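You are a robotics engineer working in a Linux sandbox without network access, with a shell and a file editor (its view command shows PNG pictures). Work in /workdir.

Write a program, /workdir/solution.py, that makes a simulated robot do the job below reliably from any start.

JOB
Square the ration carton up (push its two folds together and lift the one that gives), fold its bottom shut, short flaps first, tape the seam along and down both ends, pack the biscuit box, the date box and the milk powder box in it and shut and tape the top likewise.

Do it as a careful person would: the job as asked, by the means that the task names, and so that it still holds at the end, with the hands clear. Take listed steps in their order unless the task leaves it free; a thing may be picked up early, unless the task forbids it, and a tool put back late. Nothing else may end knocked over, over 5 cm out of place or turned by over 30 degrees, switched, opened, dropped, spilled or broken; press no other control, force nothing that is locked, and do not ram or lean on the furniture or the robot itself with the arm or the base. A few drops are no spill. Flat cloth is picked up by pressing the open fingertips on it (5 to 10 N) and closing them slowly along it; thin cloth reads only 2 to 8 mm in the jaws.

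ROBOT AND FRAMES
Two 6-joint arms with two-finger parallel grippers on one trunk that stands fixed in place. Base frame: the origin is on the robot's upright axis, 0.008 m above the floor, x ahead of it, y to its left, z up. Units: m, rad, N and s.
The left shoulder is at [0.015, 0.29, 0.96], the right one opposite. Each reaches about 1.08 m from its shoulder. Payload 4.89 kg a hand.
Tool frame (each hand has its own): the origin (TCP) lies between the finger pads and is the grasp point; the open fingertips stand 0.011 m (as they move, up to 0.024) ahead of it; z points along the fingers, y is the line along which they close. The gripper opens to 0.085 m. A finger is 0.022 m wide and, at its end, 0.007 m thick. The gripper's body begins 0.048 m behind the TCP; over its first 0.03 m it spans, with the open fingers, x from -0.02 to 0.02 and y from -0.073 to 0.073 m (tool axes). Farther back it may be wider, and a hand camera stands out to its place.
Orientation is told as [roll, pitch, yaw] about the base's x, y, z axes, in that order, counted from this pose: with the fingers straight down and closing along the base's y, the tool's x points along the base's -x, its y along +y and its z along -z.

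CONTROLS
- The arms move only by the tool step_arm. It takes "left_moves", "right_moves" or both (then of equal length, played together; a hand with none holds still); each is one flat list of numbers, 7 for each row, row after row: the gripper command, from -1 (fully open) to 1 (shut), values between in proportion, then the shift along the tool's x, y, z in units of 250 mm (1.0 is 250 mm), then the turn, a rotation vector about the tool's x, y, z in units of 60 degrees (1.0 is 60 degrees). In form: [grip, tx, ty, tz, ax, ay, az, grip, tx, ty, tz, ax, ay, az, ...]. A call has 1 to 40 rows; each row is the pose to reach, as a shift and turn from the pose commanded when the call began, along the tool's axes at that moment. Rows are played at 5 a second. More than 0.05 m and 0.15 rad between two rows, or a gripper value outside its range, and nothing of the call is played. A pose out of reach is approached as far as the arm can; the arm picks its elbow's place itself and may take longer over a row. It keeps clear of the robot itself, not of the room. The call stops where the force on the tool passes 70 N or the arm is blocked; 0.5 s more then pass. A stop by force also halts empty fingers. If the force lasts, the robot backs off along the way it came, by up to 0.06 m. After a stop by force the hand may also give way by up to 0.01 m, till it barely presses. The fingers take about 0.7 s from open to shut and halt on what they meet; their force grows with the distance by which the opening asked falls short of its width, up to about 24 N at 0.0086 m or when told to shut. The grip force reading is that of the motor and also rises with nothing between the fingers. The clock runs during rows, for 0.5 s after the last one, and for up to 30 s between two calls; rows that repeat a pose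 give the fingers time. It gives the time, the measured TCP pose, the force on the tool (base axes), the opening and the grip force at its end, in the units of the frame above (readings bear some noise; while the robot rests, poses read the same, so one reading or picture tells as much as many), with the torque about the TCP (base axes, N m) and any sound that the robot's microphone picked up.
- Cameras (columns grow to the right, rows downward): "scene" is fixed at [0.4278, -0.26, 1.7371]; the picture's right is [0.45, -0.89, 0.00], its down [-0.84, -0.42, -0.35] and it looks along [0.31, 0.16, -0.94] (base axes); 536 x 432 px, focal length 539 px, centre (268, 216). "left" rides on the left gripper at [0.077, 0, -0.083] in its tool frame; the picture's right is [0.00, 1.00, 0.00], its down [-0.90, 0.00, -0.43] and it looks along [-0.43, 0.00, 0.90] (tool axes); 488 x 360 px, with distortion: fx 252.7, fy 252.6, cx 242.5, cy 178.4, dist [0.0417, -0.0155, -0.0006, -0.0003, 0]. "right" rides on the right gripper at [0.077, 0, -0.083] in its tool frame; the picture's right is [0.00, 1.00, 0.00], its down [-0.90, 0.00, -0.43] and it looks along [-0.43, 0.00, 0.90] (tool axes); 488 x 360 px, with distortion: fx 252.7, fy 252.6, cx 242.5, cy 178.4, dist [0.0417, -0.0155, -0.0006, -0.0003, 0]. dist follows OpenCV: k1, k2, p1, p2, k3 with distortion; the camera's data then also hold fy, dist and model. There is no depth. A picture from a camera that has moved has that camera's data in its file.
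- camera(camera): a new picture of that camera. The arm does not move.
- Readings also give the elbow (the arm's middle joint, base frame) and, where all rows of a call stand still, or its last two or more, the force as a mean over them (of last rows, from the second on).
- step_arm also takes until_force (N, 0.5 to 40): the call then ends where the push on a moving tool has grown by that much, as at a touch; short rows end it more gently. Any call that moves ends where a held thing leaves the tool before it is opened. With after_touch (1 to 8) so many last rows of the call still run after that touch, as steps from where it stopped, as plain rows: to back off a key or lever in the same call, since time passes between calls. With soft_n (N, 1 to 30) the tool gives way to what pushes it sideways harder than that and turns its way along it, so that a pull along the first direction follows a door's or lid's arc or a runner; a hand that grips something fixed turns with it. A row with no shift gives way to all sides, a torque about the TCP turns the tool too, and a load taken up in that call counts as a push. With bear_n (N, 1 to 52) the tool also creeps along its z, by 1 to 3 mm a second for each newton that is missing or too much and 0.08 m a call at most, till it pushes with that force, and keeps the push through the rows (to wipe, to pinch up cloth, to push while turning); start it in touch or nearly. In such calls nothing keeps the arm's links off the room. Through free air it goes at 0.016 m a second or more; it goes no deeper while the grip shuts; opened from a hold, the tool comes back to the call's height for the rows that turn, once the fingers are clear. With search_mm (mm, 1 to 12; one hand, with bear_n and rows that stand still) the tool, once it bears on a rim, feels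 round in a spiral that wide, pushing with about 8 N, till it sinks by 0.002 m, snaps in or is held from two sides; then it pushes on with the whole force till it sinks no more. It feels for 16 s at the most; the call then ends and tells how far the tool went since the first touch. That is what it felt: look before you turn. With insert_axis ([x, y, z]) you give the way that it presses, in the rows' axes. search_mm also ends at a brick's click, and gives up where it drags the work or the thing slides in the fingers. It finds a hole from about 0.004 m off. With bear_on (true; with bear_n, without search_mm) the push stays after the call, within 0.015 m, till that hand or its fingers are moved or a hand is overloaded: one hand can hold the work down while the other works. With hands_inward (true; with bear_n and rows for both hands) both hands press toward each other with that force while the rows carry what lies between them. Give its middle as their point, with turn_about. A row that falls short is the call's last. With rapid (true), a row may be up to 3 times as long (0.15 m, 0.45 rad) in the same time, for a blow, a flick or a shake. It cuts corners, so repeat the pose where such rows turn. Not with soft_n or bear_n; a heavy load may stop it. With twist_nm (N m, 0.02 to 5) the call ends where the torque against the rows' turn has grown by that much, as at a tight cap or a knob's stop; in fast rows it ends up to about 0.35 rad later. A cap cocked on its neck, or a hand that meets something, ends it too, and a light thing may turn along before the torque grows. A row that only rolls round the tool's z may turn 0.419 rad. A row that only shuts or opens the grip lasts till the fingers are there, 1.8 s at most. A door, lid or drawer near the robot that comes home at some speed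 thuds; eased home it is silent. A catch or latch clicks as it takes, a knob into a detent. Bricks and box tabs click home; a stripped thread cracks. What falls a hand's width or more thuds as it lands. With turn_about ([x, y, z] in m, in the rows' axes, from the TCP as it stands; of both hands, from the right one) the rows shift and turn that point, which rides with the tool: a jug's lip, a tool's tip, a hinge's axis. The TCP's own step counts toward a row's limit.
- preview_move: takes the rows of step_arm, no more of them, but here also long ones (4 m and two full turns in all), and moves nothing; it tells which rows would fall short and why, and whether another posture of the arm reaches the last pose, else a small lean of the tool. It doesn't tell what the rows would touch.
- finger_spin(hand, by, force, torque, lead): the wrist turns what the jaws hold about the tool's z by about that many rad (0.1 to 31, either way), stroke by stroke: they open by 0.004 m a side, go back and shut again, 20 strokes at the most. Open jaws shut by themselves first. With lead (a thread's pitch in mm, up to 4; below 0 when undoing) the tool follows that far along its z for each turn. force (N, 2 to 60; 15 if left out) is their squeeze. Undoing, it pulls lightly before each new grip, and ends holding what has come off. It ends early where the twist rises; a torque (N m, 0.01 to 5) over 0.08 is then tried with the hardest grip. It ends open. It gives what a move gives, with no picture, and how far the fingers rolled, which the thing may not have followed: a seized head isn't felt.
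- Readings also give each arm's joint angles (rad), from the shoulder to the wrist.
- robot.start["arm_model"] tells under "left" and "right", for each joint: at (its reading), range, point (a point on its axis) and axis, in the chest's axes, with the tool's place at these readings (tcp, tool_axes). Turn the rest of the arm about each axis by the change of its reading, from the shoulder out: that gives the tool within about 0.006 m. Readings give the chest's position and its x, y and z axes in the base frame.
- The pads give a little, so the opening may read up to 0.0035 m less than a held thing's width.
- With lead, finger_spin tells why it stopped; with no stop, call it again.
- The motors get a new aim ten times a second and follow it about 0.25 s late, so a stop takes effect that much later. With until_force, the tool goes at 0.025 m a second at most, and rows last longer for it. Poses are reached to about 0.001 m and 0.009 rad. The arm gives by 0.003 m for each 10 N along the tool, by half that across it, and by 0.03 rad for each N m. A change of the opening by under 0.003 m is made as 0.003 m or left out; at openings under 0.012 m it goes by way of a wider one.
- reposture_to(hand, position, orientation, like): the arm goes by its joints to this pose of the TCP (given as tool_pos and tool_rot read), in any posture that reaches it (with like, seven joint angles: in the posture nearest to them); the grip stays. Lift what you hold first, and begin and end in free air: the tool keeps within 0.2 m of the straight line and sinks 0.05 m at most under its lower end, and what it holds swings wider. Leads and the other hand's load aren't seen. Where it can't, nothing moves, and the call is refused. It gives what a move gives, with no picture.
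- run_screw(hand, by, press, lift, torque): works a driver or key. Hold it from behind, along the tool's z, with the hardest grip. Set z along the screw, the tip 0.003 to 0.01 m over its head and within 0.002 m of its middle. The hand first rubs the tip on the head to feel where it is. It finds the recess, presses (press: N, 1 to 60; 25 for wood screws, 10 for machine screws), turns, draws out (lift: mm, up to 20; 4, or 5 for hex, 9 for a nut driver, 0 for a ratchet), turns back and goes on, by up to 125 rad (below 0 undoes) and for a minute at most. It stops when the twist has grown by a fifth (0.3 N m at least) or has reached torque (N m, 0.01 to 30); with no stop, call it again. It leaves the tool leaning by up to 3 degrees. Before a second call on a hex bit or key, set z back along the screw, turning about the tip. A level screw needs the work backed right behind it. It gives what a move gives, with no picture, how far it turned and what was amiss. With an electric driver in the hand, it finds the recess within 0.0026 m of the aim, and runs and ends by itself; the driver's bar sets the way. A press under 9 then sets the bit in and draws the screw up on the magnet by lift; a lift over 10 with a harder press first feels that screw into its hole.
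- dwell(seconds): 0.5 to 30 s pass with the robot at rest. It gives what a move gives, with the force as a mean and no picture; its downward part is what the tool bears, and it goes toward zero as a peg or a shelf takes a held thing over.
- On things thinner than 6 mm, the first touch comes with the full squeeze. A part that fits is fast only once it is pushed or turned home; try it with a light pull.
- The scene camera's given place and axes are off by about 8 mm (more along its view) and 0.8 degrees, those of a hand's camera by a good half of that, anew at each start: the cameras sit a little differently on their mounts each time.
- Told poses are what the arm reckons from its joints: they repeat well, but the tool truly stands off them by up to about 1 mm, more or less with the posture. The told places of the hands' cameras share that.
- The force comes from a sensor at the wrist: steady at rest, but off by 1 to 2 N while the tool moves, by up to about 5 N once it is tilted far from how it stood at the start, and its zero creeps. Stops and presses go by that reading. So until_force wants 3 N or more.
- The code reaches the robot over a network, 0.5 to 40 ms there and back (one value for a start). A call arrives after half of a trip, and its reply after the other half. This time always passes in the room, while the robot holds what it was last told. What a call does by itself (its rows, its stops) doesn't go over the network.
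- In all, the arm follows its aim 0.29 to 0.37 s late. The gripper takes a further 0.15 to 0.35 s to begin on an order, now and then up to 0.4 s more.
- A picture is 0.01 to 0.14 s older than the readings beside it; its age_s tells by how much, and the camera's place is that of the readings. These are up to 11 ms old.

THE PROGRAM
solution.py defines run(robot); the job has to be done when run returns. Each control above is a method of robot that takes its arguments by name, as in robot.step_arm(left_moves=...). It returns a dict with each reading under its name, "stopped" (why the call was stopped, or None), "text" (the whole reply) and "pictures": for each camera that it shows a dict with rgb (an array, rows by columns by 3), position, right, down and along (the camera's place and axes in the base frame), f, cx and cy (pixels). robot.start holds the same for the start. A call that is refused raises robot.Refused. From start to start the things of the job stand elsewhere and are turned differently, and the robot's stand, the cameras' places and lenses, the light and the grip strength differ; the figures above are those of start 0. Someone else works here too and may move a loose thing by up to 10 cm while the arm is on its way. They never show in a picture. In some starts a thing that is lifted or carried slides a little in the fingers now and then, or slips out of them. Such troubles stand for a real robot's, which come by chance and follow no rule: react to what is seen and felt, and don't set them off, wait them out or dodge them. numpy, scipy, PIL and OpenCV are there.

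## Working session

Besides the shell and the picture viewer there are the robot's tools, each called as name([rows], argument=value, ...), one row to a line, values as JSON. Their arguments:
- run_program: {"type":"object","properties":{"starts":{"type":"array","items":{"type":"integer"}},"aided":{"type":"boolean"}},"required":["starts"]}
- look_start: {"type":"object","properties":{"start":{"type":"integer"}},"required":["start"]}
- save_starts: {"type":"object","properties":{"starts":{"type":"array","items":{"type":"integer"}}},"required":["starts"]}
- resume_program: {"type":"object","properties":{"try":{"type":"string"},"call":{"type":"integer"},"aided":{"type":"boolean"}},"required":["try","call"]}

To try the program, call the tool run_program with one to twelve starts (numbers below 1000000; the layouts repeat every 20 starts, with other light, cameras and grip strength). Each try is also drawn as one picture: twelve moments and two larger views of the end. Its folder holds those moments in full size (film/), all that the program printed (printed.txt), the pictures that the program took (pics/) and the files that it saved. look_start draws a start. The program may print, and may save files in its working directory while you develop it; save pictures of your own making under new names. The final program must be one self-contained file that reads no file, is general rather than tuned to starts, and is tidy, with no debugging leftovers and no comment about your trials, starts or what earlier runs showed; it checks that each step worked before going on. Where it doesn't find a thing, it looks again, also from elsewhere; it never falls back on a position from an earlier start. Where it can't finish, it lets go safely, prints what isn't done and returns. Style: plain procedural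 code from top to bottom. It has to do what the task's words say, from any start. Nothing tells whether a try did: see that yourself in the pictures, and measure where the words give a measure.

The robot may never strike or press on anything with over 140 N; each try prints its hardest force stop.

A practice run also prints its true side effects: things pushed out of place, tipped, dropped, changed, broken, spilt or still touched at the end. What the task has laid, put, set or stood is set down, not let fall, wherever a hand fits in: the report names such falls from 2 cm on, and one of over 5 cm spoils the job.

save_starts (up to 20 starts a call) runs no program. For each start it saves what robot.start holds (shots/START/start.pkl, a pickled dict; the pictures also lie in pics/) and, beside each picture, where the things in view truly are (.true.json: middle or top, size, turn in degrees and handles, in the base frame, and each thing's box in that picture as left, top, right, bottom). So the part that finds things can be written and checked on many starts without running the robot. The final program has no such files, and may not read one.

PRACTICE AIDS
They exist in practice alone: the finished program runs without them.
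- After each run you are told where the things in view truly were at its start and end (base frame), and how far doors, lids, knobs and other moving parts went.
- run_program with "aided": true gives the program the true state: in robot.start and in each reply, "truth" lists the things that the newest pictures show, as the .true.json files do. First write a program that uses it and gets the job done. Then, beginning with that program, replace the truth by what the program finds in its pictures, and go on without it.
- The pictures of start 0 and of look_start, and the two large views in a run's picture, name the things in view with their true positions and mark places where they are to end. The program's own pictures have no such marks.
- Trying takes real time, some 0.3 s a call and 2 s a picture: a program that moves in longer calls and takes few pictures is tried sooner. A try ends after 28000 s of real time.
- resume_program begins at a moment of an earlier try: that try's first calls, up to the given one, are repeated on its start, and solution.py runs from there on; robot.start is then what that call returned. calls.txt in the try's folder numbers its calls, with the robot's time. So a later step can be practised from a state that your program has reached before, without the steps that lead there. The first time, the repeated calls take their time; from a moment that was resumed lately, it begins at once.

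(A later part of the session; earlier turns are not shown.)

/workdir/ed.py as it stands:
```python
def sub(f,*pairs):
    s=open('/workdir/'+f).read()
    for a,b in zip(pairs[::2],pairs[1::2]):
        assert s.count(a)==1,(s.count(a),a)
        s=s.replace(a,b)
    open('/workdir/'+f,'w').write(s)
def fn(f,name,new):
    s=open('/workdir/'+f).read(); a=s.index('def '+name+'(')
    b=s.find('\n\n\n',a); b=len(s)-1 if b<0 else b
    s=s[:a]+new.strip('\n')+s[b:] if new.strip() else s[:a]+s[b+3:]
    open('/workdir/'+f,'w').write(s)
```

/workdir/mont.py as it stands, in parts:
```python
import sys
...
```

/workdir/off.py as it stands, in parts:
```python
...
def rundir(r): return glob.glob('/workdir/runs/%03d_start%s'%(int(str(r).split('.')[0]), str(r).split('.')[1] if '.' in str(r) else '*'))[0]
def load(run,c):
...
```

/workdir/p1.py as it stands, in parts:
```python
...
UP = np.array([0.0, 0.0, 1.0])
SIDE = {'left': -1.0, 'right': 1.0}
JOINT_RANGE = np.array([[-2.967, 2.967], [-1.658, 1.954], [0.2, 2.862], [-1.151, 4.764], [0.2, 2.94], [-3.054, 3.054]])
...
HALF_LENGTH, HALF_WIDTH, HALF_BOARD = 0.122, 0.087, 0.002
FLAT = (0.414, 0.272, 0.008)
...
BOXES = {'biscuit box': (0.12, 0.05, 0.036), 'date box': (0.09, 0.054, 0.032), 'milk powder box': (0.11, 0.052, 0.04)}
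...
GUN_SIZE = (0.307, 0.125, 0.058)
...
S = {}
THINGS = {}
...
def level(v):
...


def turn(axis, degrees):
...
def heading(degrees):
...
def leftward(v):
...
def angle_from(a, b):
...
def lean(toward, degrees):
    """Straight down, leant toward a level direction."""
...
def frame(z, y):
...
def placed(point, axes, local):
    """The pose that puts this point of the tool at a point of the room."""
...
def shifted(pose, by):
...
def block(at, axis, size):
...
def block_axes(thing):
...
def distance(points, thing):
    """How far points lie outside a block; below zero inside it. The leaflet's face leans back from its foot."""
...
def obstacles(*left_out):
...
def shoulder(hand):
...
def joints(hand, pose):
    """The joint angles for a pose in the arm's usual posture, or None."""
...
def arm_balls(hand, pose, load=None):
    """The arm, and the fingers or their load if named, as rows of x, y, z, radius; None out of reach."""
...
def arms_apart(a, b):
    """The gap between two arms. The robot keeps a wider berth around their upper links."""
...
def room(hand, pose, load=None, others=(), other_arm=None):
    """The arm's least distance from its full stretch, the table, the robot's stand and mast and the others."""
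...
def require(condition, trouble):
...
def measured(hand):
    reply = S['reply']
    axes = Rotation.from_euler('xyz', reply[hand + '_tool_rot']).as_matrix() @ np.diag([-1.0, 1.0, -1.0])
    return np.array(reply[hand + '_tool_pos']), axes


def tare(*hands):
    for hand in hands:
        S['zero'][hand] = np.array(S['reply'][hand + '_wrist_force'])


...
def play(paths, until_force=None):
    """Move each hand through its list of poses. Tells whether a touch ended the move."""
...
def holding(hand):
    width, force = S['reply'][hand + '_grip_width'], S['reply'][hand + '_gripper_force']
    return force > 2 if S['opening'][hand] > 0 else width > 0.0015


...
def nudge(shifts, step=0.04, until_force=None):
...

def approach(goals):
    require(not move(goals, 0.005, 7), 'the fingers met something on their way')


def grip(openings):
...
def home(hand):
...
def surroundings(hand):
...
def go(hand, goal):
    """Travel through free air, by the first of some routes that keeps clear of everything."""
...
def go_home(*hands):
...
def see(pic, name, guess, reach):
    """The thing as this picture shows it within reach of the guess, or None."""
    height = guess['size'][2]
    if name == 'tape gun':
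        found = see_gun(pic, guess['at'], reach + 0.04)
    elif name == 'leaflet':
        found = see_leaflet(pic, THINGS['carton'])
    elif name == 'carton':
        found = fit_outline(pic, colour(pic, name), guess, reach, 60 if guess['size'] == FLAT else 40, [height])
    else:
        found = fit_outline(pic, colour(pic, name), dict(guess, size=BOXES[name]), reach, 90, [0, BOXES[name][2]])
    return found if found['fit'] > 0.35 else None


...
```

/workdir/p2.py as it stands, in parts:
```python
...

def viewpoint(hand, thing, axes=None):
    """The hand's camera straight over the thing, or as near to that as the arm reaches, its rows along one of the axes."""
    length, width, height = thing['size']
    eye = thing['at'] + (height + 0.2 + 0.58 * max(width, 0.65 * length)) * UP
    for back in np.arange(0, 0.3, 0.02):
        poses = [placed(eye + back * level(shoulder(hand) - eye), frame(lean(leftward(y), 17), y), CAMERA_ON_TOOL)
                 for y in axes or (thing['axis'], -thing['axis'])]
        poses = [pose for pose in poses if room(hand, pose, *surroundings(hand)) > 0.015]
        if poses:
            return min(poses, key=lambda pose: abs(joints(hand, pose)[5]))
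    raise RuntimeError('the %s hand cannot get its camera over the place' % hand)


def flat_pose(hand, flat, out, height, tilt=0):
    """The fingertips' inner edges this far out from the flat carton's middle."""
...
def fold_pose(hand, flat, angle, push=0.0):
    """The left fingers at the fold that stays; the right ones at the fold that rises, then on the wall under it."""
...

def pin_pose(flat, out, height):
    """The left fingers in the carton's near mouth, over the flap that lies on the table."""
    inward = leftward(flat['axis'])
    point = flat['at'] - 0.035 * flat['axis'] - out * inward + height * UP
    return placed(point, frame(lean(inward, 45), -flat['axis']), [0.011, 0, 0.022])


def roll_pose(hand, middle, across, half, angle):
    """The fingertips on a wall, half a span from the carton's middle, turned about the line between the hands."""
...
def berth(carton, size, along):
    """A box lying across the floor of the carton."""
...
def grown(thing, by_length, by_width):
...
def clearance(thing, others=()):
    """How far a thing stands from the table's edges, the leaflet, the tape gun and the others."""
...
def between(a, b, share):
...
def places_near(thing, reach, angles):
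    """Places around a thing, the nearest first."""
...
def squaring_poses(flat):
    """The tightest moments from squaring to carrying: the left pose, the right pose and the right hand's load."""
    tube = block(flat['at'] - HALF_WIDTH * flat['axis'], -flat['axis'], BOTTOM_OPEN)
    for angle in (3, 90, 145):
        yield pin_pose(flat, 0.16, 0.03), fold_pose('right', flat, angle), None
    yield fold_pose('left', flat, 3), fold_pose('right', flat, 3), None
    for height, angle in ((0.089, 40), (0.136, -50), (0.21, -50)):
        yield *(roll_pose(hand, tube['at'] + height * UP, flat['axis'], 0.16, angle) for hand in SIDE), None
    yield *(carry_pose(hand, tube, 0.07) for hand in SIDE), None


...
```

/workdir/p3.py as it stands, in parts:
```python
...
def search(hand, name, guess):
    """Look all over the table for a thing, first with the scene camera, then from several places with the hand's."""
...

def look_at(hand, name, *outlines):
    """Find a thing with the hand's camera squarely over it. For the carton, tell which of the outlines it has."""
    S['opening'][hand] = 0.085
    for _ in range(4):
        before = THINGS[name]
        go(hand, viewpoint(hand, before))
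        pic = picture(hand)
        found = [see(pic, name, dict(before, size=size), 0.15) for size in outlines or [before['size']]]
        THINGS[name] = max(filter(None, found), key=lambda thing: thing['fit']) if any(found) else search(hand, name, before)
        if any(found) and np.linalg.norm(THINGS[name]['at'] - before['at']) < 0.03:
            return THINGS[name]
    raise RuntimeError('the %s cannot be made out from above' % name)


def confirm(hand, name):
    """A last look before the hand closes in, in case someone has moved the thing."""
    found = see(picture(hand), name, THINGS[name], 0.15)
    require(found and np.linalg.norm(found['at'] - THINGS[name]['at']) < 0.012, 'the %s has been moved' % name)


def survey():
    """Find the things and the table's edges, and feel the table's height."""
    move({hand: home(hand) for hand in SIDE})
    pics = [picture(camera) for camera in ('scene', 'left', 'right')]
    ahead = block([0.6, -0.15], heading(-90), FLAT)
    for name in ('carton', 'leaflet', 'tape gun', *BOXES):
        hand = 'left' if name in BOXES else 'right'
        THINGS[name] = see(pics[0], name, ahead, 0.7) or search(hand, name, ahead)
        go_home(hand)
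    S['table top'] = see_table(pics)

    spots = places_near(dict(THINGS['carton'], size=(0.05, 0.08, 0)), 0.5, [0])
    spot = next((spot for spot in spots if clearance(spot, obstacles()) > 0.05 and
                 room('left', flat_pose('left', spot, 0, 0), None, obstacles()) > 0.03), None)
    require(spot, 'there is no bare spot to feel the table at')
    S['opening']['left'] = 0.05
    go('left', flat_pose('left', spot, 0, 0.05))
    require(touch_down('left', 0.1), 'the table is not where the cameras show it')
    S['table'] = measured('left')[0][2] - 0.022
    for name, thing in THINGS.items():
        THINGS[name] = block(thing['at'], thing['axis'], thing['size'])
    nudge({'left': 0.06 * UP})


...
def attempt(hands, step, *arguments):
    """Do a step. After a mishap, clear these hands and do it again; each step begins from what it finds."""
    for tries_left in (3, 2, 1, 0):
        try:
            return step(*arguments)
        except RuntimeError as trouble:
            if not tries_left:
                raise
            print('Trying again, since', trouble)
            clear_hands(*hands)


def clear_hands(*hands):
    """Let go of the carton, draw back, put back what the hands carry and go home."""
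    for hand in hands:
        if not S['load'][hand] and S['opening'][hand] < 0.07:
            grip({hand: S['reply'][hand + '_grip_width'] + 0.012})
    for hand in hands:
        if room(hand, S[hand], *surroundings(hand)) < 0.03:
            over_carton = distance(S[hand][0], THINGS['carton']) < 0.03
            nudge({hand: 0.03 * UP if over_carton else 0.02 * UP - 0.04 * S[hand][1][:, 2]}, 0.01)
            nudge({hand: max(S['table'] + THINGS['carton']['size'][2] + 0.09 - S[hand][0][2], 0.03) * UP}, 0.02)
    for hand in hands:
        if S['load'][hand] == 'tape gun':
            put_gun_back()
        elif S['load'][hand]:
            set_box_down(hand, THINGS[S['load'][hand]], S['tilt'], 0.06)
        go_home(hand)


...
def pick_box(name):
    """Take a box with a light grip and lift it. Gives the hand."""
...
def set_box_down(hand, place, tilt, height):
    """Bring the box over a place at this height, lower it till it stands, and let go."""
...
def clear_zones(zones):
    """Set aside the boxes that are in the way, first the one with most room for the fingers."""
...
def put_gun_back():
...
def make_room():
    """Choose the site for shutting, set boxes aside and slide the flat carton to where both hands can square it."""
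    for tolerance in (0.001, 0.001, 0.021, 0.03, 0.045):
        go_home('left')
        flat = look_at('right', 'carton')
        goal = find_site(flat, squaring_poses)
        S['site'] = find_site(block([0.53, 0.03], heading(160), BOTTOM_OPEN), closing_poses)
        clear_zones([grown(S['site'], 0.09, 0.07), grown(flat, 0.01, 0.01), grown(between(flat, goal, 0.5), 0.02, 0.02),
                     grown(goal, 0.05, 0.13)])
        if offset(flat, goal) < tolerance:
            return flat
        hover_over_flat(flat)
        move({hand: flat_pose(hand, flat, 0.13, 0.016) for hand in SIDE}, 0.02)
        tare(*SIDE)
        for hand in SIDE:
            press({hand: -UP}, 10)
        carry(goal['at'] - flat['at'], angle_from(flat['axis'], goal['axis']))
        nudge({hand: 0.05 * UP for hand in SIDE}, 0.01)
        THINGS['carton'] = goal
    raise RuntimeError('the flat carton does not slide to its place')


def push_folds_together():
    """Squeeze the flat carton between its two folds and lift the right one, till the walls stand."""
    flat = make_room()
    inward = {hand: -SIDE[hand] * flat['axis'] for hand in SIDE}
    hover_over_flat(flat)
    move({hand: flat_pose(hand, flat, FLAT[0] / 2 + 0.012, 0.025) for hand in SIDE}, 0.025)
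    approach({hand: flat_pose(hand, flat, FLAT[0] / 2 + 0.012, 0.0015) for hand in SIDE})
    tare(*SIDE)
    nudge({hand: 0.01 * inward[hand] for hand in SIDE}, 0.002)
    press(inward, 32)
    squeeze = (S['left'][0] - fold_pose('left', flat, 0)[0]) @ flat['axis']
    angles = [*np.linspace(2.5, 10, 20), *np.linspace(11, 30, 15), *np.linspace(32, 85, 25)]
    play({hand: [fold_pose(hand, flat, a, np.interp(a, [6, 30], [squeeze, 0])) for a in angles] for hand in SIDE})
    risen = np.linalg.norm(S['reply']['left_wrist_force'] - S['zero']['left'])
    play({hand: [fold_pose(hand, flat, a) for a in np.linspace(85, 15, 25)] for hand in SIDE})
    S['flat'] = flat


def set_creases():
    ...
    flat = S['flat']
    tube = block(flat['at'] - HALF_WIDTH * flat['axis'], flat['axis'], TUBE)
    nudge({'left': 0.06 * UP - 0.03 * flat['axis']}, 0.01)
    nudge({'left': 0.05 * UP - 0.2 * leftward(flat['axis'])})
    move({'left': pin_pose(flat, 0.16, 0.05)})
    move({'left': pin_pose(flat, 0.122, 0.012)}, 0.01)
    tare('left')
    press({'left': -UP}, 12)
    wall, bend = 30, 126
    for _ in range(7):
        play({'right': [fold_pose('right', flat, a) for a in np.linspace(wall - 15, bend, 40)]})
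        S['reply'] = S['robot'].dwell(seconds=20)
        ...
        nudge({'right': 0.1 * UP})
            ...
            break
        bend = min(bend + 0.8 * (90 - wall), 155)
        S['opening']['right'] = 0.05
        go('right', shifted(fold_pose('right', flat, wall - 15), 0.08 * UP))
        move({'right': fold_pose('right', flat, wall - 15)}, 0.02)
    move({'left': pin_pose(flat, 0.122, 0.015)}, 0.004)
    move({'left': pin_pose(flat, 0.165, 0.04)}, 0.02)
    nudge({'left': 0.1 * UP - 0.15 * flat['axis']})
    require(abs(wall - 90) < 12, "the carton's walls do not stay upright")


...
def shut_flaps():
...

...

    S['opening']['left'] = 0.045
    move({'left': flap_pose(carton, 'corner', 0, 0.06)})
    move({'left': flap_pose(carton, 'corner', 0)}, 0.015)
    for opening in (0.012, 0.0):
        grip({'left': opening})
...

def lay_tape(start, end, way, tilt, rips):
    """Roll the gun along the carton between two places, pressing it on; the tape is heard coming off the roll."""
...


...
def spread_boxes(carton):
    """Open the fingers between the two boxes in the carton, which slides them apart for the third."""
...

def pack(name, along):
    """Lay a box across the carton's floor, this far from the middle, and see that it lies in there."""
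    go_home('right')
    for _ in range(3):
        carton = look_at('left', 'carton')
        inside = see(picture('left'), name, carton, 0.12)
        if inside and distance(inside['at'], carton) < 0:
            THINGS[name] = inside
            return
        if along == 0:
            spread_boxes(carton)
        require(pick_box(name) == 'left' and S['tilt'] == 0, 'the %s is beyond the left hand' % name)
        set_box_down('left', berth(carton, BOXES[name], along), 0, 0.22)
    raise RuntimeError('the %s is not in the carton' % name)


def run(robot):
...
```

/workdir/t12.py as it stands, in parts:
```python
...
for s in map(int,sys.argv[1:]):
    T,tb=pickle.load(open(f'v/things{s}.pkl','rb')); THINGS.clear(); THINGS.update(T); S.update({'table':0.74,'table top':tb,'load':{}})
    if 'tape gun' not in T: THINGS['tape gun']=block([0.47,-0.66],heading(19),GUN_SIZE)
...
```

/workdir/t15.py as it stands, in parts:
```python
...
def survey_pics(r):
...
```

View /workdir/v/a.png

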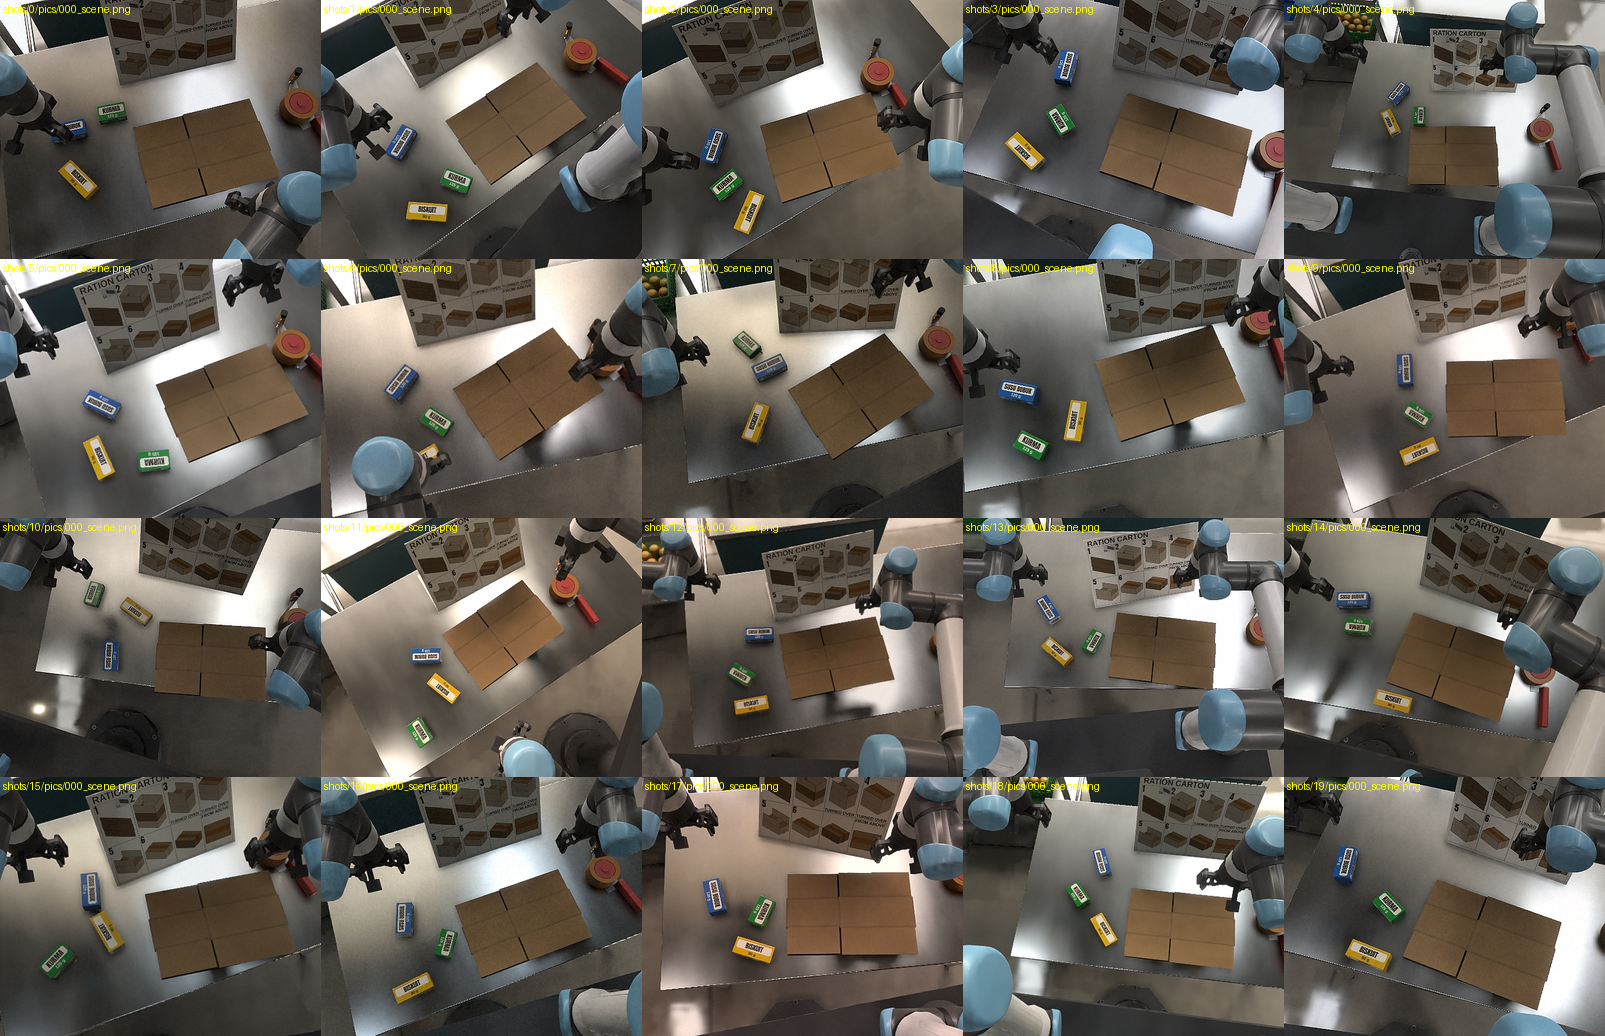

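```bash
cd /workdir && cat > /tmp/e.py <<'E'
from ed import *
fn('p2.py','pin_pose','''
def pin_pose(flat, out, height):
    """The left fingers in the carton's near mouth, over the lower flap, turned to keep the forearm off the upper one."""
    inward = leftward(flat['axis'])
    point = flat['at'] - 0.035 * flat['axis'] - out * inward + height * UP
    way = turn(UP, np.clip(angle_from(inward, flat['at'] - shoulder('left')) + 45, -30, 0)) @ inward
    return placed(point, frame(lean(way, 45), leftward(way)), [0.011, 0, 0.022])
''')
sub('p2.py','''def viewpoint(hand, thing, axes=None):''','''def viewpoint(hand, thing, axes=None):''')
fn('p3.py','look_at','''
def look_at(hand, name, *outlines):
    """Find a thing with the hand's camera over it, a little aside if glare hides it. The carton may have several outlines."""
    S['opening'][hand] = 0.085
    aside = np.zeros(3)
    for bearing in range(0, 600, 120):
        before = THINGS[name]
        go(hand, viewpoint(hand, dict(before, at=before['at'] + aside)))
        pic = picture(hand)
        found = [see(pic, name, dict(before, size=size), 0.15) for size in outlines or [before['size']]]
        if not any(found):
            THINGS[name] = search(hand, name, before) if aside.any() else before
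            aside = 0.05 * heading(bearing)
            continue
        THINGS[name] = max(filter(None, found), key=lambda thing: thing['fit'])
        if np.linalg.norm(THINGS[name]['at'] - before['at']) < 0.03:
            return THINGS[name]
    raise RuntimeError('the %s cannot be made out from above' % name)
''')
sub('p3.py','''    spots = places_near(dict(THINGS['carton'], size=(0.05, 0.08, 0)), 0.5, [0])
    spot = next((spot for spot in spots if clearance(spot, obstacles()) > 0.05 and
                 room('left', flat_pose('left', spot, 0, 0), None, obstacles()) > 0.03), None)
    require(spot, 'there is no bare spot to feel the table at')
    S['opening']['left'] = 0.05
    go('left', flat_pose('left', spot, 0, 0.05))
    require(touch_down('left', 0.1), 'the table is not where the cameras show it')
    S['table'] = measured('left')[0][2] - 0.022
    for name, thing in THINGS.items():
        THINGS[name] = block(thing['at'], thing['axis'], thing['size'])
    nudge({'left': 0.06 * UP})
''','''    spots = itertools.product(places_near(dict(THINGS['carton'], size=(0.05, 0.07, 0)), 0.6, [0]), SIDE)
    spot, hand = next(((spot, hand) for spot, hand in spots if clearance(spot, obstacles()) > 0.035 and
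                       room(hand, flat_pose(hand, spot, 0, 0), None, obstacles()) > 0.03), (None, None))
    require(spot, 'there is no bare spot to feel the table at')
    S['opening'][hand] = 0.05
    go(hand, flat_pose(hand, spot, 0, 0.05))
    require(touch_down(hand, 0.1), 'the table is not where the cameras show it')
    S['table'] = measured(hand)[0][2] - 0.022
    for name, thing in THINGS.items():
        THINGS[name] = block(thing['at'], thing['axis'], thing['size'])
    nudge({hand: 0.08 * UP})
''')
fn('p3.py','clear_hands','''
def clear_hands(*hands):
    """Let go of the carton; then, the upper hand first, draw back, put back what it carries and go home."""
    for hand in hands:
        if not S['load'][hand] and S['opening'][hand] < 0.07:
            grip({hand: S['reply'][hand + '_grip_width'] + 0.012})
    for hand in sorted(hands, key=lambda hand: -S[hand][0][2]):
        if room(hand, S[hand], *surroundings(hand)[:2]) < 0.01:
            nudge({hand: 0.01 * UP - 0.04 * S[hand][1][:, 2]}, 0.01)
            nudge({hand: 0.04 * UP}, 0.02)
        if S['load'][hand] == 'tape gun':
            put_gun_back()
        elif S['load'][hand]:
            set_box_down(hand, THINGS[S['load'][hand]], S['tilt'], 0.06)
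        go_home(hand)
''')
sub('p3.py','''        clear_zones([grown(S['site'], 0.09, 0.07), grown(flat, 0.01, 0.01), grown(between(flat, goal, 0.5), 0.02, 0.02),
                     grown(goal, 0.05, 0.13)])
''','''        under_pin = block(pin_pose(goal, 0.122, 0)[0] - 0.09 * level(pin_pose(goal, 0.122, 0)[1][:, 2]), goal['axis'], (0.1, 0.16, 0.1))
        clear_zones([grown(S['site'], 0.06, 0.05), between(flat, goal, 0.3), between(flat, goal, 0.6), grown(goal, 0.05, 0.01), under_pin])
''',
'''    risen = np.linalg.norm(S['reply']['left_wrist_force'] - S['zero']['left'])
    play({hand: [fold_pose(hand, flat, a) for a in np.linspace(85, 15, 25)] for hand in SIDE})
    S['flat'] = flat
''','''    spring = push({'right': inward['right']})
    play({hand: [fold_pose(hand, flat, a) for a in np.linspace(85, 10, 25)] for hand in SIDE})
    nudge({hand: 0.02 * UP - 0.03 * inward[hand] for hand in SIDE}, 0.01)
    nudge({hand: 0.13 * UP for hand in SIDE})
    require(spring > 1.5, 'the fold did not rise')
    S['flat'], THINGS['carton'] = flat, dict(flat, size=(*FLAT[:2], 0.12))
''',
'''    nudge({'left': 0.06 * UP - 0.03 * flat['axis']}, 0.01)
    nudge({'left': 0.05 * UP - 0.2 * leftward(flat['axis'])})
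    move({'left': pin_pose(flat, 0.16, 0.05)})
    move({'left': pin_pose(flat, 0.122, 0.012)}, 0.01)
''','''    S['opening']['left'] = 0.04
    go('left', pin_pose(flat, 0.18, 0.06))
    approach({'left': pin_pose(flat, 0.12, 0.012)})
''',
'''    wall, bend = 30, 126
    for _ in range(7):
''','''    wall, bend = 25, 128
    for _ in range(7):
        S['opening']['right'] = 0.05
        go('right', shifted(fold_pose('right', flat, wall - 15), 0.08 * UP + 0.03 * flat['axis']))
        move({'right': fold_pose('right', flat, wall - 15)}, 0.02)
''',
'''        bend = min(bend + 0.8 * (90 - wall), 155)
        S['opening']['right'] = 0.05
        go('right', shifted(fold_pose('right', flat, wall - 15), 0.08 * UP))
        move({'right': fold_pose('right', flat, wall - 15)}, 0.02)
    move({'left': pin_pose(flat, 0.122, 0.015)}, 0.004)
    move({'left': pin_pose(flat, 0.165, 0.04)}, 0.02)
    nudge({'left': 0.1 * UP - 0.15 * flat['axis']})
''','''        bend = min(bend + 0.7 * (90 - wall), 155)
    go_home('right')
    move({'left': pin_pose(flat, 0.12, 0.015)}, 0.004)
    move({'left': pin_pose(flat, 0.18, 0.06)}, 0.02)
''')
fn('p3.py','pack','''
def pack(name, along):
    """Lay a box across the carton's floor, this far from the middle, unless it lies in there already."""
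    go_home('right')
    carton = look_at('left', 'carton')
    inside = see(picture('left'), name, carton, 0.12)
    if inside and distance(inside['at'], carton) < 0:
        THINGS[name] = inside
        return
    if along == 0:
        spread_boxes(carton)
    require(pick_box(name) == 'left' and S['tilt'] == 0, 'the %s is beyond the left hand' % name)
    set_box_down('left', berth(carton, BOXES[name], along), 0, 0.22)
''')
sub('p1.py','''    return found if found['fit'] > 0.35 else None''','''    on_table = 'table top' not in S or distance(found['at'], S['table top']) < 0.05
    return found if found['fit'] > 0.35 and on_table else None''')
sub('p2.py',"pin_pose(flat, 0.16, 0.03)","pin_pose(flat, 0.17, 0.04)")
E
python3 /tmp/e.py 2>&1 | tail -3 || true; PYTHONPATH=. python3 /tmp/e.py
cat > fake.py <<'E'
# kinematic dry run: python3 fake.py layout[:seed]... ; a run id like 42.13 uses its survey pictures
import pickle, sys, time, traceback, inspect
exec(open('p1.py').read()+open('p2.py').read()+open('p3.py').read())
np.set_printoptions(precision=3,suppress=True,linewidth=200)
class Refused(Exception): pass
W={}
def where():
    return '/'.join('%s:%d'%(f.name,f.lineno) for f in traceback.extract_stack() if f.filename=='<string>' and f.name not in ('run','attempt','play','move','nudge','approach','go_home'))
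def note(k,v,lim):
    if v<lim and v<W.get(k,(9,))[0]: W[k]=(round(float(v),3),where())
class Robot:
    Refused=Refused
    def __init__(s): s.P={h:home(h) for h in SIDE}; s.t=0; s.start=s.reply()
    def reply(s):
        r={'stopped':None,'text':'heard: rip, rip, rip, snap','time_s':s.t}
        for h in SIDE:
            r.update({h+'_tool_pos':s.P[h][0],h+'_tool_rot':Rotation.from_matrix(s.P[h][1]@np.diag([-1,1,-1.])).as_euler('xyz'),h+'_wrist_force':np.zeros(3),h+'_grip_width':0.022,h+'_gripper_force':5})
        return r
    def dwell(s,seconds): s.t+=seconds; return s.reply()
    def step_arm(s,until_force=None,**m):
        m={k[:-6]:np.reshape(v,(-1,7)) for k,v in m.items()}; P0=dict(s.P); s.t+=0.5
        for i in range(len(next(iter(m.values())))):
            s.t+=0.2
            for h,r in m.items():
                p=P0[h][0]+P0[h][1]@r[i,1:4]*0.25,P0[h][1]@Rotation.from_rotvec(r[i,4:]*np.radians(60)).as_matrix()
                if np.linalg.norm(p[0]-s.P[h][0])>0.05 or Rotation.from_matrix(p[1].T@s.P[h][1]).magnitude()>0.15 or abs(r[i,0])>1: raise Refused('row '+where())
                s.P[h]=p
            A={h:arm_balls(h,s.P[h],S['load'][h]) for h in SIDE}
            for h in m:
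                if A[h] is None:
                    q=joints(h,s.P[h]); note('reach '+h,-9 if q is None else np.minimum(q-JOINT_RANGE[:,0],JOINT_RANGE[:,1]-q).min(),1); continue
                a=A[h]
                for n in THINGS:
                    if n in S['load'].values(): continue
                    b=a if n=='leaflet' else a[:26] if n=='carton' else a[[*range(26),30]]
                    note(n,(distance(b[:,:3],THINGS[n])-b[:,3]).min(),0.005) if not (n=='carton' and 'pack' in where()) else 0
                note('stand',(np.maximum(a[:,0]-0.18,a[:,2]-0.8)-a[:,3]).min(),0.005)
            if all(a is not None for a in A.values()): note('arms',arms_apart(A['left'][:31],A['right'][:31]),0.003)
        return s.reply()
def see(pic,name,guess,reach):
    t=THINGS.get(name) or T0[name]
    if name=='carton' and t['size']!=guess['size']: return None
    return dict(t,fit=0.8)
picture=lambda c:None
see_table=lambda p:TB
def press(ways,force,reach=0): nudge({h:w*0.008 for h,w in ways.items()},0.004) if 'lay_tape' not in where() or reach else 0
push=lambda w:9
_move=move
def move(g,step=0.04,until_force=None):
    _move(g,max(step,0.02),until_force); return until_force==6
def touch_down(h,d,force=4): nudge({h:-(0.05 if d==0.1 else 0.012)*UP}); return True
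_fs=find_site
def find_site(*a):
    f=_fs(*a); SITES.setdefault(a[1].__name__[0],'%s %.0f'%(f['at'][:2].round(2),angle_from(heading(0),f['axis']))); return f
_pb=park_box
def park_box(*a): SITES['parks']=SITES.get('parks',0)+1; _pb(*a)
import builtins
def print(*a):
    e=sys.exc_info()[1]
    if e: builtins.print('   !!',e,[(f.name,f.lineno) for f in traceback.extract_tb(e.__traceback__)][1:]); raise SystemExit
for arg in sys.argv[1:]:
    s,_,seed=arg.partition(':'); S.clear(); W.clear(); SITES={}; t0=time.time()
    T0,TB=pickle.load(open(f'v/things{s}.pkl','rb'))
    if seed:
        g=np.random.default_rng(int(seed)); sh=np.append(g.normal(0,0.008,2),0)
        for t in (*T0.values(),TB): t['at']=t['at']+sh+np.append(g.normal(0,0.005,2),0); t['axis']=turn(UP,g.normal(0,1))@t['axis']
    R=Robot()
    try: run(R)
    except SystemExit: pass
    builtins.print(arg,SITES,'t=%.0f cpu=%.0f'%(R.t,time.time()-t0),*['\n      %s %s'%kv for kv in W.items()],flush=True)
E
cat > keep.py <<'E'
# store the surveyed things of runs as v/thingsN.pkl
from off import *
for r in sys.argv[1:]:
    d=rundir(r); n=int(d.split('start')[1])%20
    if os.path.exists(d+'/state01.pkl'):
        i,c,s,t=pickle.load(open(d+'/state01.pkl','rb')); pickle.dump((t,s['table top']),open(f'v/things{n}.pkl','wb'))
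    else:
        from t15 import survey_pics
        p=survey_pics(r); pickle.dump((dict(THINGS),see_table(p)),open(f'v/things{n}.pkl','wb'))
E
python3 keep.py 42.0 42.5 42.11 42.13; export OMP_NUM_THREADS=1; (python3 fake.py 0 1 2 3 4 5 6 7 8 9 > /tmp/a.txt 2>&1 & python3 fake.py 10 11 12 13 14 15 16 17 18 19 > /tmp/b.txt 2>&1; wait); cat /tmp/a.txt /tmp/b.txt
```

```text
   !! the flaps do not lie flat [('shut_flaps', 1139), ('require', 211)]
0 {'s': '[ 0.59 -0.05] -58', 'c': '[0.53 0.03] 160', 'parks': 3} t=395 cpu=4 
      leaflet (0.002, 'push_folds_together:979/make_room:963/clear_zones:908/park_box:895/set_box_down:877') 
      carton (-0.032, 'set_creases:1023')
   !! there is no room to set the date box aside [('park_box', 56), ('park_box', 896)]
1 {'s': '[ 0.52 -0.25] -100', 'c': '[0.53 0.03] 160', 'parks': 3} t=124 cpu=5
   !! the flaps do not lie flat [('shut_flaps', 1139), ('require', 211)]
2 {'s': '[ 0.64 -0.07] -69', 'c': '[0.53 0.03] 160', 'parks': 3} t=397 cpu=4 
      carton (-0.015, 'shut_flaps:1106')
   !! the flaps do not lie flat [('shut_flaps', 1139), ('require', 211)]
3 {'s': '[ 0.54 -0.17] -82', 'c': '[0.53 0.03] 160', 'parks': 3} t=382 cpu=3 
      carton (-0.015, 'shut_flaps:1106')
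   !! the flaps do not lie flat [('shut_flaps', 1139), ('require', 211)]
4 {'s': '[ 0.53 -0.15] -84', 'c': '[0.49 0.03] 150', 'parks': 2} t=365 cpu=3 
      carton (-0.015, 'shut_flaps:1106')
   !! the flaps do not lie flat [('shut_flaps', 1139), ('require', 211)]
5 {'s': '[ 0.53 -0.14] -86', 'c': '[0.49 0.03] 150', 'parks': 3} t=380 cpu=3 
      carton (-0.015, 'shut_flaps:1106')
   !! the flaps do not lie flat [('shut_flaps', 1139), ('require', 211)]
6 {'s': '[ 0.71 -0.16] -84', 'c': '[ 0.67 -0.03] 170', 'parks': 1} t=367 cpu=3 
      carton (-0.015, 'shut_flaps:1106')
   !! the flaps do not lie flat [('shut_flaps', 1139), ('require', 211)]
7 {'s': '[ 0.51 -0.14] -103', 'c': '[0.53 0.03] 160', 'parks': 2} t=370 cpu=2 
      carton (-0.015, 'shut_flaps:1106')
   !! the flaps do not lie flat [('shut_flaps', 1139), ('require', 211)]
8 {'s': '[ 0.59 -0.23] -87', 'c': '[0.55 0.05] 160', 'parks': 3} t=383 cpu=3 
      carton (-0.015, 'shut_flaps:1106')
   !! the flaps do not lie flat [('shut_flaps', 1139), ('require', 211)]
9 {'s': '[ 0.64 -0.17] -92', 'c': '[0.57 0.07] 160', 'parks': 3} t=388 cpu=3 
      carton (-0.015, 'shut_flaps:1106')
   !! the flaps do not lie flat [('shut_flaps', 1139), ('require', 211)]
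10 {'s': '[ 0.64 -0.22] -78', 'c': '[0.55 0.03] 160', 'parks': 2} t=373 cpu=4 
      carton (-0.015, 'shut_flaps:1106')
   !! there is no room to set the milk powder box aside [('park_box', 56), ('park_box', 896)]
11 {'s': '[ 0.71 -0.23] -89', 'c': '[ 0.67 -0.13] 170', 'parks': 2} t=112 cpu=19
Traceback (most recent call last):
  File "/workdir/fake.py", line 68, in <module>
    try: run(R)
         ~~~^^^
  File "<string>", line 1237, in run
  File "<string>", line 818, in attempt
  File "<string>", line 779, in survey
  File "/workdir/fake.py", line 41, in see
    t=THINGS.get(name) or T0[name]
                          ~~^^^^^^
KeyError: 'tape gun'Traceback (most recent call last):
  File "/tmp/e.py", line 30, in <module>
    sub('p3.py','''    spots = places_near(dict(THINGS['carton'], size=(0.05, 0.08, 0)), 0.5, [0])
    ~~~^^^^^^^^^^^^^^^^^^^^^^^^^^^^^^^^^^^^^^^^^^^^^^^^^^^^^^^^^^^^^^^^^^^^^^^^^^^^^^^^^^^^^^^^^^^
        spot = next((spot for spot in spots if clearance(spot, obstacles()) > 0.05 and
        ^^^^^^^^^^^^^^^^^^^^^^^^^^^^^^^^^^^^^^^^^^^^^^^^^^^^^^^^^^^^^^^^^^^^^^^^^^^^^^
    ...<19 lines>...
        nudge({hand: 0.08 * UP})
        ^^^^^^^^^^^^^^^^^^^^^^^^
    ''')
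    ^^^^
  File "/workdir/ed.py", line 4, in sub
    assert s.count(a)==1,(s.count(a),a)
           ^^^^^^^^^^^^^
AssertionError: (0, "    spots = places_near(dict(THINGS['carton'], size=(0.05, 0.08, 0)), 0.5, [0])\n    spot = next((spot for spot in spots if clearance(spot, obstacles()) > 0.05 and\n                 room('left', flat_pose('left', spot, 0, 0), None, obstacles()) > 0.03), None)\n    require(spot, 'there is no bare spot to feel the table at')\n    S['opening']['left'] = 0.05\n    go('left', flat_pose('left', spot, 0, 0.05))\n    require(touch_down('left', 0.1), 'the table is not where the cameras show it')\n    S['table'] = measured('left')[0][2] - 0.022\n    for name, thing in THINGS.items():\n        THINGS[name] = block(thing['at'], thing['axis'], thing['size'])\n    nudge({'left': 0.06 * UP})\n")
```

```bash
cd /workdir && python3 - <<'E'
from ed import *
sub('fake.py',"push=lambda w:9","""push=lambda w:9
_rq=require
def require(c,t): _rq(c or 'lie flat' in t,t)
def plan(name,zones):
    im=np.full((330,420,3),255,np.uint8); px=lambda P:np.stack([(0.85-P[...,1])/0.004,(1.3-P[...,0])/0.004],-1).round().astype(np.int32)
    for f,col in [(S['table top'],(0,160,0))]+[(z,(255,0,0)) for z in zones]+[(t,(0,0,255)) for t in THINGS.values()]:
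        cv2.polylines(im,[px(f['at']+(np.array([[-.5,-.5,0],[.5,-.5,0],[.5,.5,0],[-.5,.5,0]])*f['size'])@block_axes(f).T)],True,col,1)
    for h in SIDE: cv2.circle(im,tuple(map(int,px(shoulder(h)))),int(0.9/0.004),(150,150,150),1)
    cv2.imwrite('v/plan%s.png'%name,im)""",
"; _pb(*a)","; plan(arg,a[1]); _pb(*a)",
"    if seed:","""    if 'tape gun' not in T0:
        import json,glob
        g=[t for f in glob.glob(f'shots/{s}/pics/*.true.json') for t in (lambda j:j if isinstance(j,list) else j['things'])(json.load(open(f))) if 'gun' in t['name']]
        T0['tape gun']=dict(at=np.array([*g[0]['centre'][:2],0.74]),axis=heading(g[0]['yaw']),size=GUN_SIZE) if g else dict(at=T0['carton']['at']+0.33*T0['carton']['axis'],axis=leftward(T0['carton']['axis']),size=GUN_SIZE)
    if seed:""",
"a[:26] if n=='carton'","a[:24] if n=='carton'")
E
cat > fk.sh <<'E'
#!/bin/bash
cd /workdir; export OMP_NUM_THREADS=1; A=(); B=(); i=0
for a in "$@"; do if ((i++ % 2)); then B+=($a); else A+=($a); fi; done
python3 fake.py ${A[@]} > /tmp/a.txt 2>&1 & python3 fake.py ${B[@]} > /tmp/b.txt 2>&1; wait; cat /tmp/a.txt /tmp/b.txt | cut -c1-220
E
chmod +x fk.sh; ./fk.sh $(seq 0 19); python3 mont.py v/a.png 3 1 v/plan1.png v/plan11.png v/plan13.png
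```

```text
0 {'s': '[ 0.59 -0.05] -58', 'c': '[0.53 0.03] 160', 'parks': 3} t=824 cpu=7 
      leaflet (0.002, 'push_folds_together:979/make_room:963/clear_zones:908/park_box:895/set_box_down:877') 
      carton (-0.032, 'set_creases:1023') 
      tape gun (-0.008, 'tape_seam:1186/put_gun_back:933/grip:291')
2 {'s': '[ 0.64 -0.07] -69', 'c': '[0.53 0.03] 160', 'parks': 3} t=837 cpu=7 
      tape gun (-0.008, 'tape_seam:1186/put_gun_back:933/grip:291') 
      milk powder box (-0.002, 'tip_carton:1061/tip_over:1043')
4 {'s': '[ 0.53 -0.15] -84', 'c': '[0.49 0.03] 150', 'parks': 2} t=814 cpu=6 
      tape gun (-0.008, 'tape_seam:1186/put_gun_back:933/grip:291') 
      milk powder box (-0.002, 'tip_carton:1061/tip_over:1042')
6 {'s': '[ 0.71 -0.16] -84', 'c': '[ 0.67 -0.03] 170', 'parks': 1} t=853 cpu=7 
      tape gun (-0.008, 'tape_seam:1186/put_gun_back:933/grip:291')
8 {'s': '[ 0.59 -0.23] -87', 'c': '[0.55 0.05] 160', 'parks': 3} t=846 cpu=7 
      tape gun (-0.008, 'tape_seam:1186/put_gun_back:933/grip:291') 
      leaflet (0.001, 'tape_seam:1186/put_gun_back:931') 
      milk powder box (-0.002, 'tip_carton:1061/tip_over:1043')
10 {'s': '[ 0.64 -0.22] -78', 'c': '[0.55 0.03] 160', 'parks': 2} t=780 cpu=7 
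      tape gun (-0.008, 'tape_seam:1186/put_gun_back:933/grip:291')
12 {'s': '[ 0.55 -0.16] -76', 'c': '[0.51 0.03] 160', 'parks': 3} t=810 cpu=7 
      carton (-0.004, 'set_creases:1023') 
      tape gun (-0.008, 'tape_seam:1186/put_gun_back:933/grip:291')
14 {'s': '[ 0.54 -0.24] -96', 'c': '[0.53 0.03] 160', 'parks': 3} t=780 cpu=6 
      tape gun (-0.008, 'tape_seam:1186/put_gun_back:933/grip:291')
16 {'s': '[ 0.52 -0.19] -84', 'c': '[0.51 0.03] 150', 'parks': 2} t=816 cpu=7 
      tape gun (-0.008, 'tape_seam:1186/put_gun_back:933/grip:291') 
      milk powder box (-0.014, 'tip_carton:1061/tip_over:1042')
18 {'s': '[ 0.53 -0.08] -90', 'c': '[0.53 0.03] 160', 'parks': 2} t=811 cpu=5 
      reach right (-0.082, 'clear_hands:833')
   !! there is no room to set the date box aside [('park_box', 64), ('park_box', 896)]
1 {'s': '[ 0.52 -0.25] -100', 'c': '[0.53 0.03] 160', 'parks': 3} t=124 cpu=5
3 {'s': '[ 0.54 -0.17] -82', 'c': '[0.53 0.03] 160', 'parks': 3} t=779 cpu=6 
      tape gun (-0.008, 'tape_seam:1186/put_gun_back:933/grip:291') 
      milk powder box (-0.002, 'tip_carton:1061/tip_over:1042')
5 {'s': '[ 0.53 -0.14] -86', 'c': '[0.49 0.03] 150', 'parks': 3} t=836 cpu=7 
      reach right (-0.028, 'clear_hands:833') 
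      tape gun (-0.008, 'tape_seam:1186/put_gun_back:933/grip:291') 
      milk powder box (-0.002, 'tip_carton:1061/tip_over:1042')
7 {'s': '[ 0.51 -0.14] -103', 'c': '[0.53 0.03] 160', 'parks': 2} t=802 cpu=5 
      reach right (-9.0, 'clear_hands:833')
9 {'s': '[ 0.64 -0.17] -92', 'c': '[0.57 0.07] 160', 'parks': 3} t=851 cpu=7 
      tape gun (-0.008, 'tape_seam:1186/put_gun_back:933/grip:291')
   !! there is no room to set the milk powder box aside [('park_box', 64), ('park_box', 896)]
11 {'s': '[ 0.71 -0.23] -89', 'c': '[ 0.67 -0.13] 170', 'parks': 2} t=112 cpu=21
   !! there is no room on the table to work on the carton [('push_folds_together', 979), ('make_room', 960), ('find_site', 62), ('find_site', 730)]
13 {} t=71 cpu=3
15 {'s': '[ 0.52 -0.14] -88', 'c': '[0.49 0.03] 150', 'parks': 3} t=827 cpu=6 
      tape gun (-0.008, 'tape_seam:1186/put_gun_back:933/grip:291') 
      biscuit box (0.002, 'tip_carton:1061/tip_over:1043')
17 {'s': '[ 0.51 -0.16] -99', 'c': '[0.53 0.03] 160', 'parks': 3} t=818 cpu=7 
      tape gun (-0.008, 'tape_seam:1186/put_gun_back:933/grip:291') 
      milk powder box (-0.002, 'tip_carton:1061/tip_over:1043')
   !! there is no room on the table to work on the carton [('push_folds_together', 979), ('make_room', 960), ('find_site', 62), ('find_site', 730)]
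19 {} t=85 cpu=3Traceback (most recent call last):
  File "/workdir/mont.py", line 15, in <module>
    mont(sys.argv[4:],sys.argv[1],int(sys.argv[2]),float(sys.argv[3]))
    ~~~~^^^^^^^^^^^^^^^^^^^^^^^^^^^^^^^^^^^^^^^^^^^^^^^^^^^^^^^^^^^^^^
  File "/workdir/mont.py", line 4, in mont
    ims=[Image.open(f).convert('RGB') if isinstance(f,str) else f.convert('RGB') for f in files]
         ~~~~~~~~~~^^^
    fp = builtins.open(filename, "rb")
FileNotFoundError: [Errno 2] No such file or directory: 'v/plan13.png'
```

View /workdir/v/a.png

```text
The path /workdir/v/a.png does not exist. Please provide a valid path.
```

```bash
cd /workdir && cat > t16.py <<'E'
from off import *
S.update(table=0.74,load={})
def pin(flat,out,height,yaw,ln=45,flip=1):
    inward = leftward(flat['axis'])
    point = flat['at'] - 0.035 * flat['axis'] - out * inward + height * UP
    way = turn(UP, yaw) @ inward
    return placed(point, frame(lean(way, ln), flip*leftward(way)), [0.011*flip, 0, 0.022])
for at,ax in (((0.565,-0.063),-50),((0.59,-0.05),-58),((0.64,-0.07),-69),((0.518,-0.127),-88),((0.481,0.055),-112),((0.47,-0.1),-88),((0.71,-0.23),-89)):
    flat=block(at,heading(ax),FLAT); print(at,ax)
    tubes=[block(flat['at']+(0.174*np.cos(np.radians(a))-HALF_WIDTH)*flat['axis'],flat['axis'],(0.248,0.268,0.177*np.sin(np.radians(a)))) for a in (60,75,90,105,120,135)]
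    for yaw in (-45,-30,-15,0,15,30,45):
        p=pin(flat,0.12,0.003,yaw); a=arm_balls('left',p)
        if a is None: print('  ',yaw,None); continue
        print('  ',yaw,'tube %.3f'%min((distance(a[:24,:3],t)-a[:24,3]).min() for t in tubes),'room %.3f'%room('left',pin(flat,0.17,0.04,yaw)),'arms %.3f'%min(arms_apart(a,arm_balls('right',fold_pose('right',flat,g))) for g in (3,90,145)),joints('left',p)[3:])
E
python3 t16.py;  python3 mont.py v/a.png 3 1 v/plan1.png v/plan11.png v/plan0.png
```

```text
(0.565, -0.063) -50
   -45 tube -0.067 room 0.048 arms 0.088 [3.343 2.132 0.68 ]
   -30 tube -0.057 room 0.048 arms 0.084 [3.038 2.276 1.017]
   -15 tube -0.038 room 0.048 arms 0.063 [2.664 2.348 1.388]
   0 tube -0.012 room 0.048 arms 0.044 [2.271 2.348 1.756]
   15 tube 0.009 room 0.048 arms 0.008 [1.919 2.288 2.081]
   30 tube 0.024 room 0.048 arms -0.018 [1.633 2.19  2.349]
   45 tube 0.034 room 0.048 arms -0.043 [1.414 2.068 2.569]
(0.59, -0.05) -58
   -45 tube -0.065 room 0.048 arms 0.088 [3.533 1.99  0.462]
   -30 tube -0.042 room 0.048 arms 0.099 [3.291 2.178 0.768]
   -15 tube -0.027 room 0.048 arms 0.094 [2.962 2.303 1.117]
   0 tube -0.018 room 0.048 arms 0.072 [2.576 2.355 1.493]
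   15 tube -0.002 room 0.048 arms 0.048 [2.19  2.336 1.852]
   30 tube 0.014 room 0.048 arms 0.011 [1.857 2.264 2.161]
   45 tube 0.027 room 0.048 arms -0.018 [1.593 2.158 2.414]
(0.64, -0.07) -69
   -45 tube -0.029 room 0.048 arms 0.088 [3.616 1.775 0.209]
   -30 tube -0.008 room 0.048 arms 0.099 [3.465 2.003 0.479]
   -15 tube 0.005 room 0.048 arms 0.108 [3.222 2.186 0.785]
   0 tube 0.009 room 0.048 arms 0.112 [2.893 2.307 1.134]
   15 tube 0.005 room 0.048 arms 0.088 [2.507 2.355 1.509]
   30 tube 0.005 room 0.048 arms 0.065 [2.121 2.334 1.866]
   45 tube 0.015 room 0.048 arms 0.029 [1.785 2.26  2.174]
(0.518, -0.127) -88
   -45 tube 0.008 room 0.048 arms 0.088 [3.803 1.594 0.023]
   -30 tube 0.022 room 0.040 arms 0.099 [3.709 1.849 0.29 ]
   -15 tube 0.032 room 0.029 arms 0.108 [3.517 2.071 0.578]
   0 tube 0.034 room 0.026 arms 0.094 [3.232 2.237 0.905]
   15 tube 0.027 room 0.031 arms 0.059 [2.87  2.333 1.271]
   30 tube 0.015 room 0.044 arms 0.045 [2.474 2.355 1.645]
   45 tube 0.010 room 0.048 arms 0.057 [2.107 2.312 1.986]
(0.481, 0.055) -112
   -45 tube 0.038 room -1.000 arms 0.088 [ 3.83   0.847 -1.085]
   -30 tube 0.061 room -1.000 arms 0.087 [ 4.256  1.011 -0.677]
   -15 tube 0.075 room -1.000 arms 0.061 [ 4.435  1.282 -0.302]
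   0 tube 0.079 room -1.000 arms 0.073 [4.383 1.607 0.036]
   15 tube 0.075 room 0.016 arms 0.114 [4.172 1.91  0.361]
   30 tube 0.061 room 0.017 arms 0.119 [3.854 2.144 0.703]
   45 tube 0.038 room 0.025 arms 0.118 [3.453 2.292 1.075]
(0.47, -0.1) -88
   -45 tube 0.002 room 0.010 arms 0.088 [3.916 1.622 0.051]
   -30 tube 0.015 room -0.008 arms 0.099 [3.798 1.883 0.329]
   -15 tube 0.024 room -0.012 arms 0.108 [3.578 2.103 0.63 ]
   0 tube 0.027 room -0.012 arms 0.098 [3.266 2.261 0.97 ]
   15 tube 0.020 room -0.012 arms 0.057 [2.883 2.343 1.344]
   30 tube 0.010 room -0.004 arms 0.034 [2.485 2.351 1.715]
   45 tube 0.010 room 0.016 arms 0.034 [2.132 2.298 2.044]
(0.71, -0.23) -89
   -45 tube 0.027 room 0.048 arms 0.088 [ 3.385  1.506 -0.065]
   -30 tube 0.045 room 0.048 arms 0.099 [3.344 1.742 0.174]
   -15 tube 0.055 room 0.048 arms 0.108 [3.218 1.963 0.427]
   0 tube 0.059 room 0.048 arms 0.114 [3.003 2.15  0.712]
   15 tube 0.053 room 0.048 arms 0.118 [2.699 2.283 1.043]
   30 tube 0.036 room 0.048 arms 0.113 [2.317 2.35  1.41 ]
   45 tube 0.018 room 0.048 arms 0.086 [1.896 2.346 1.777]
```

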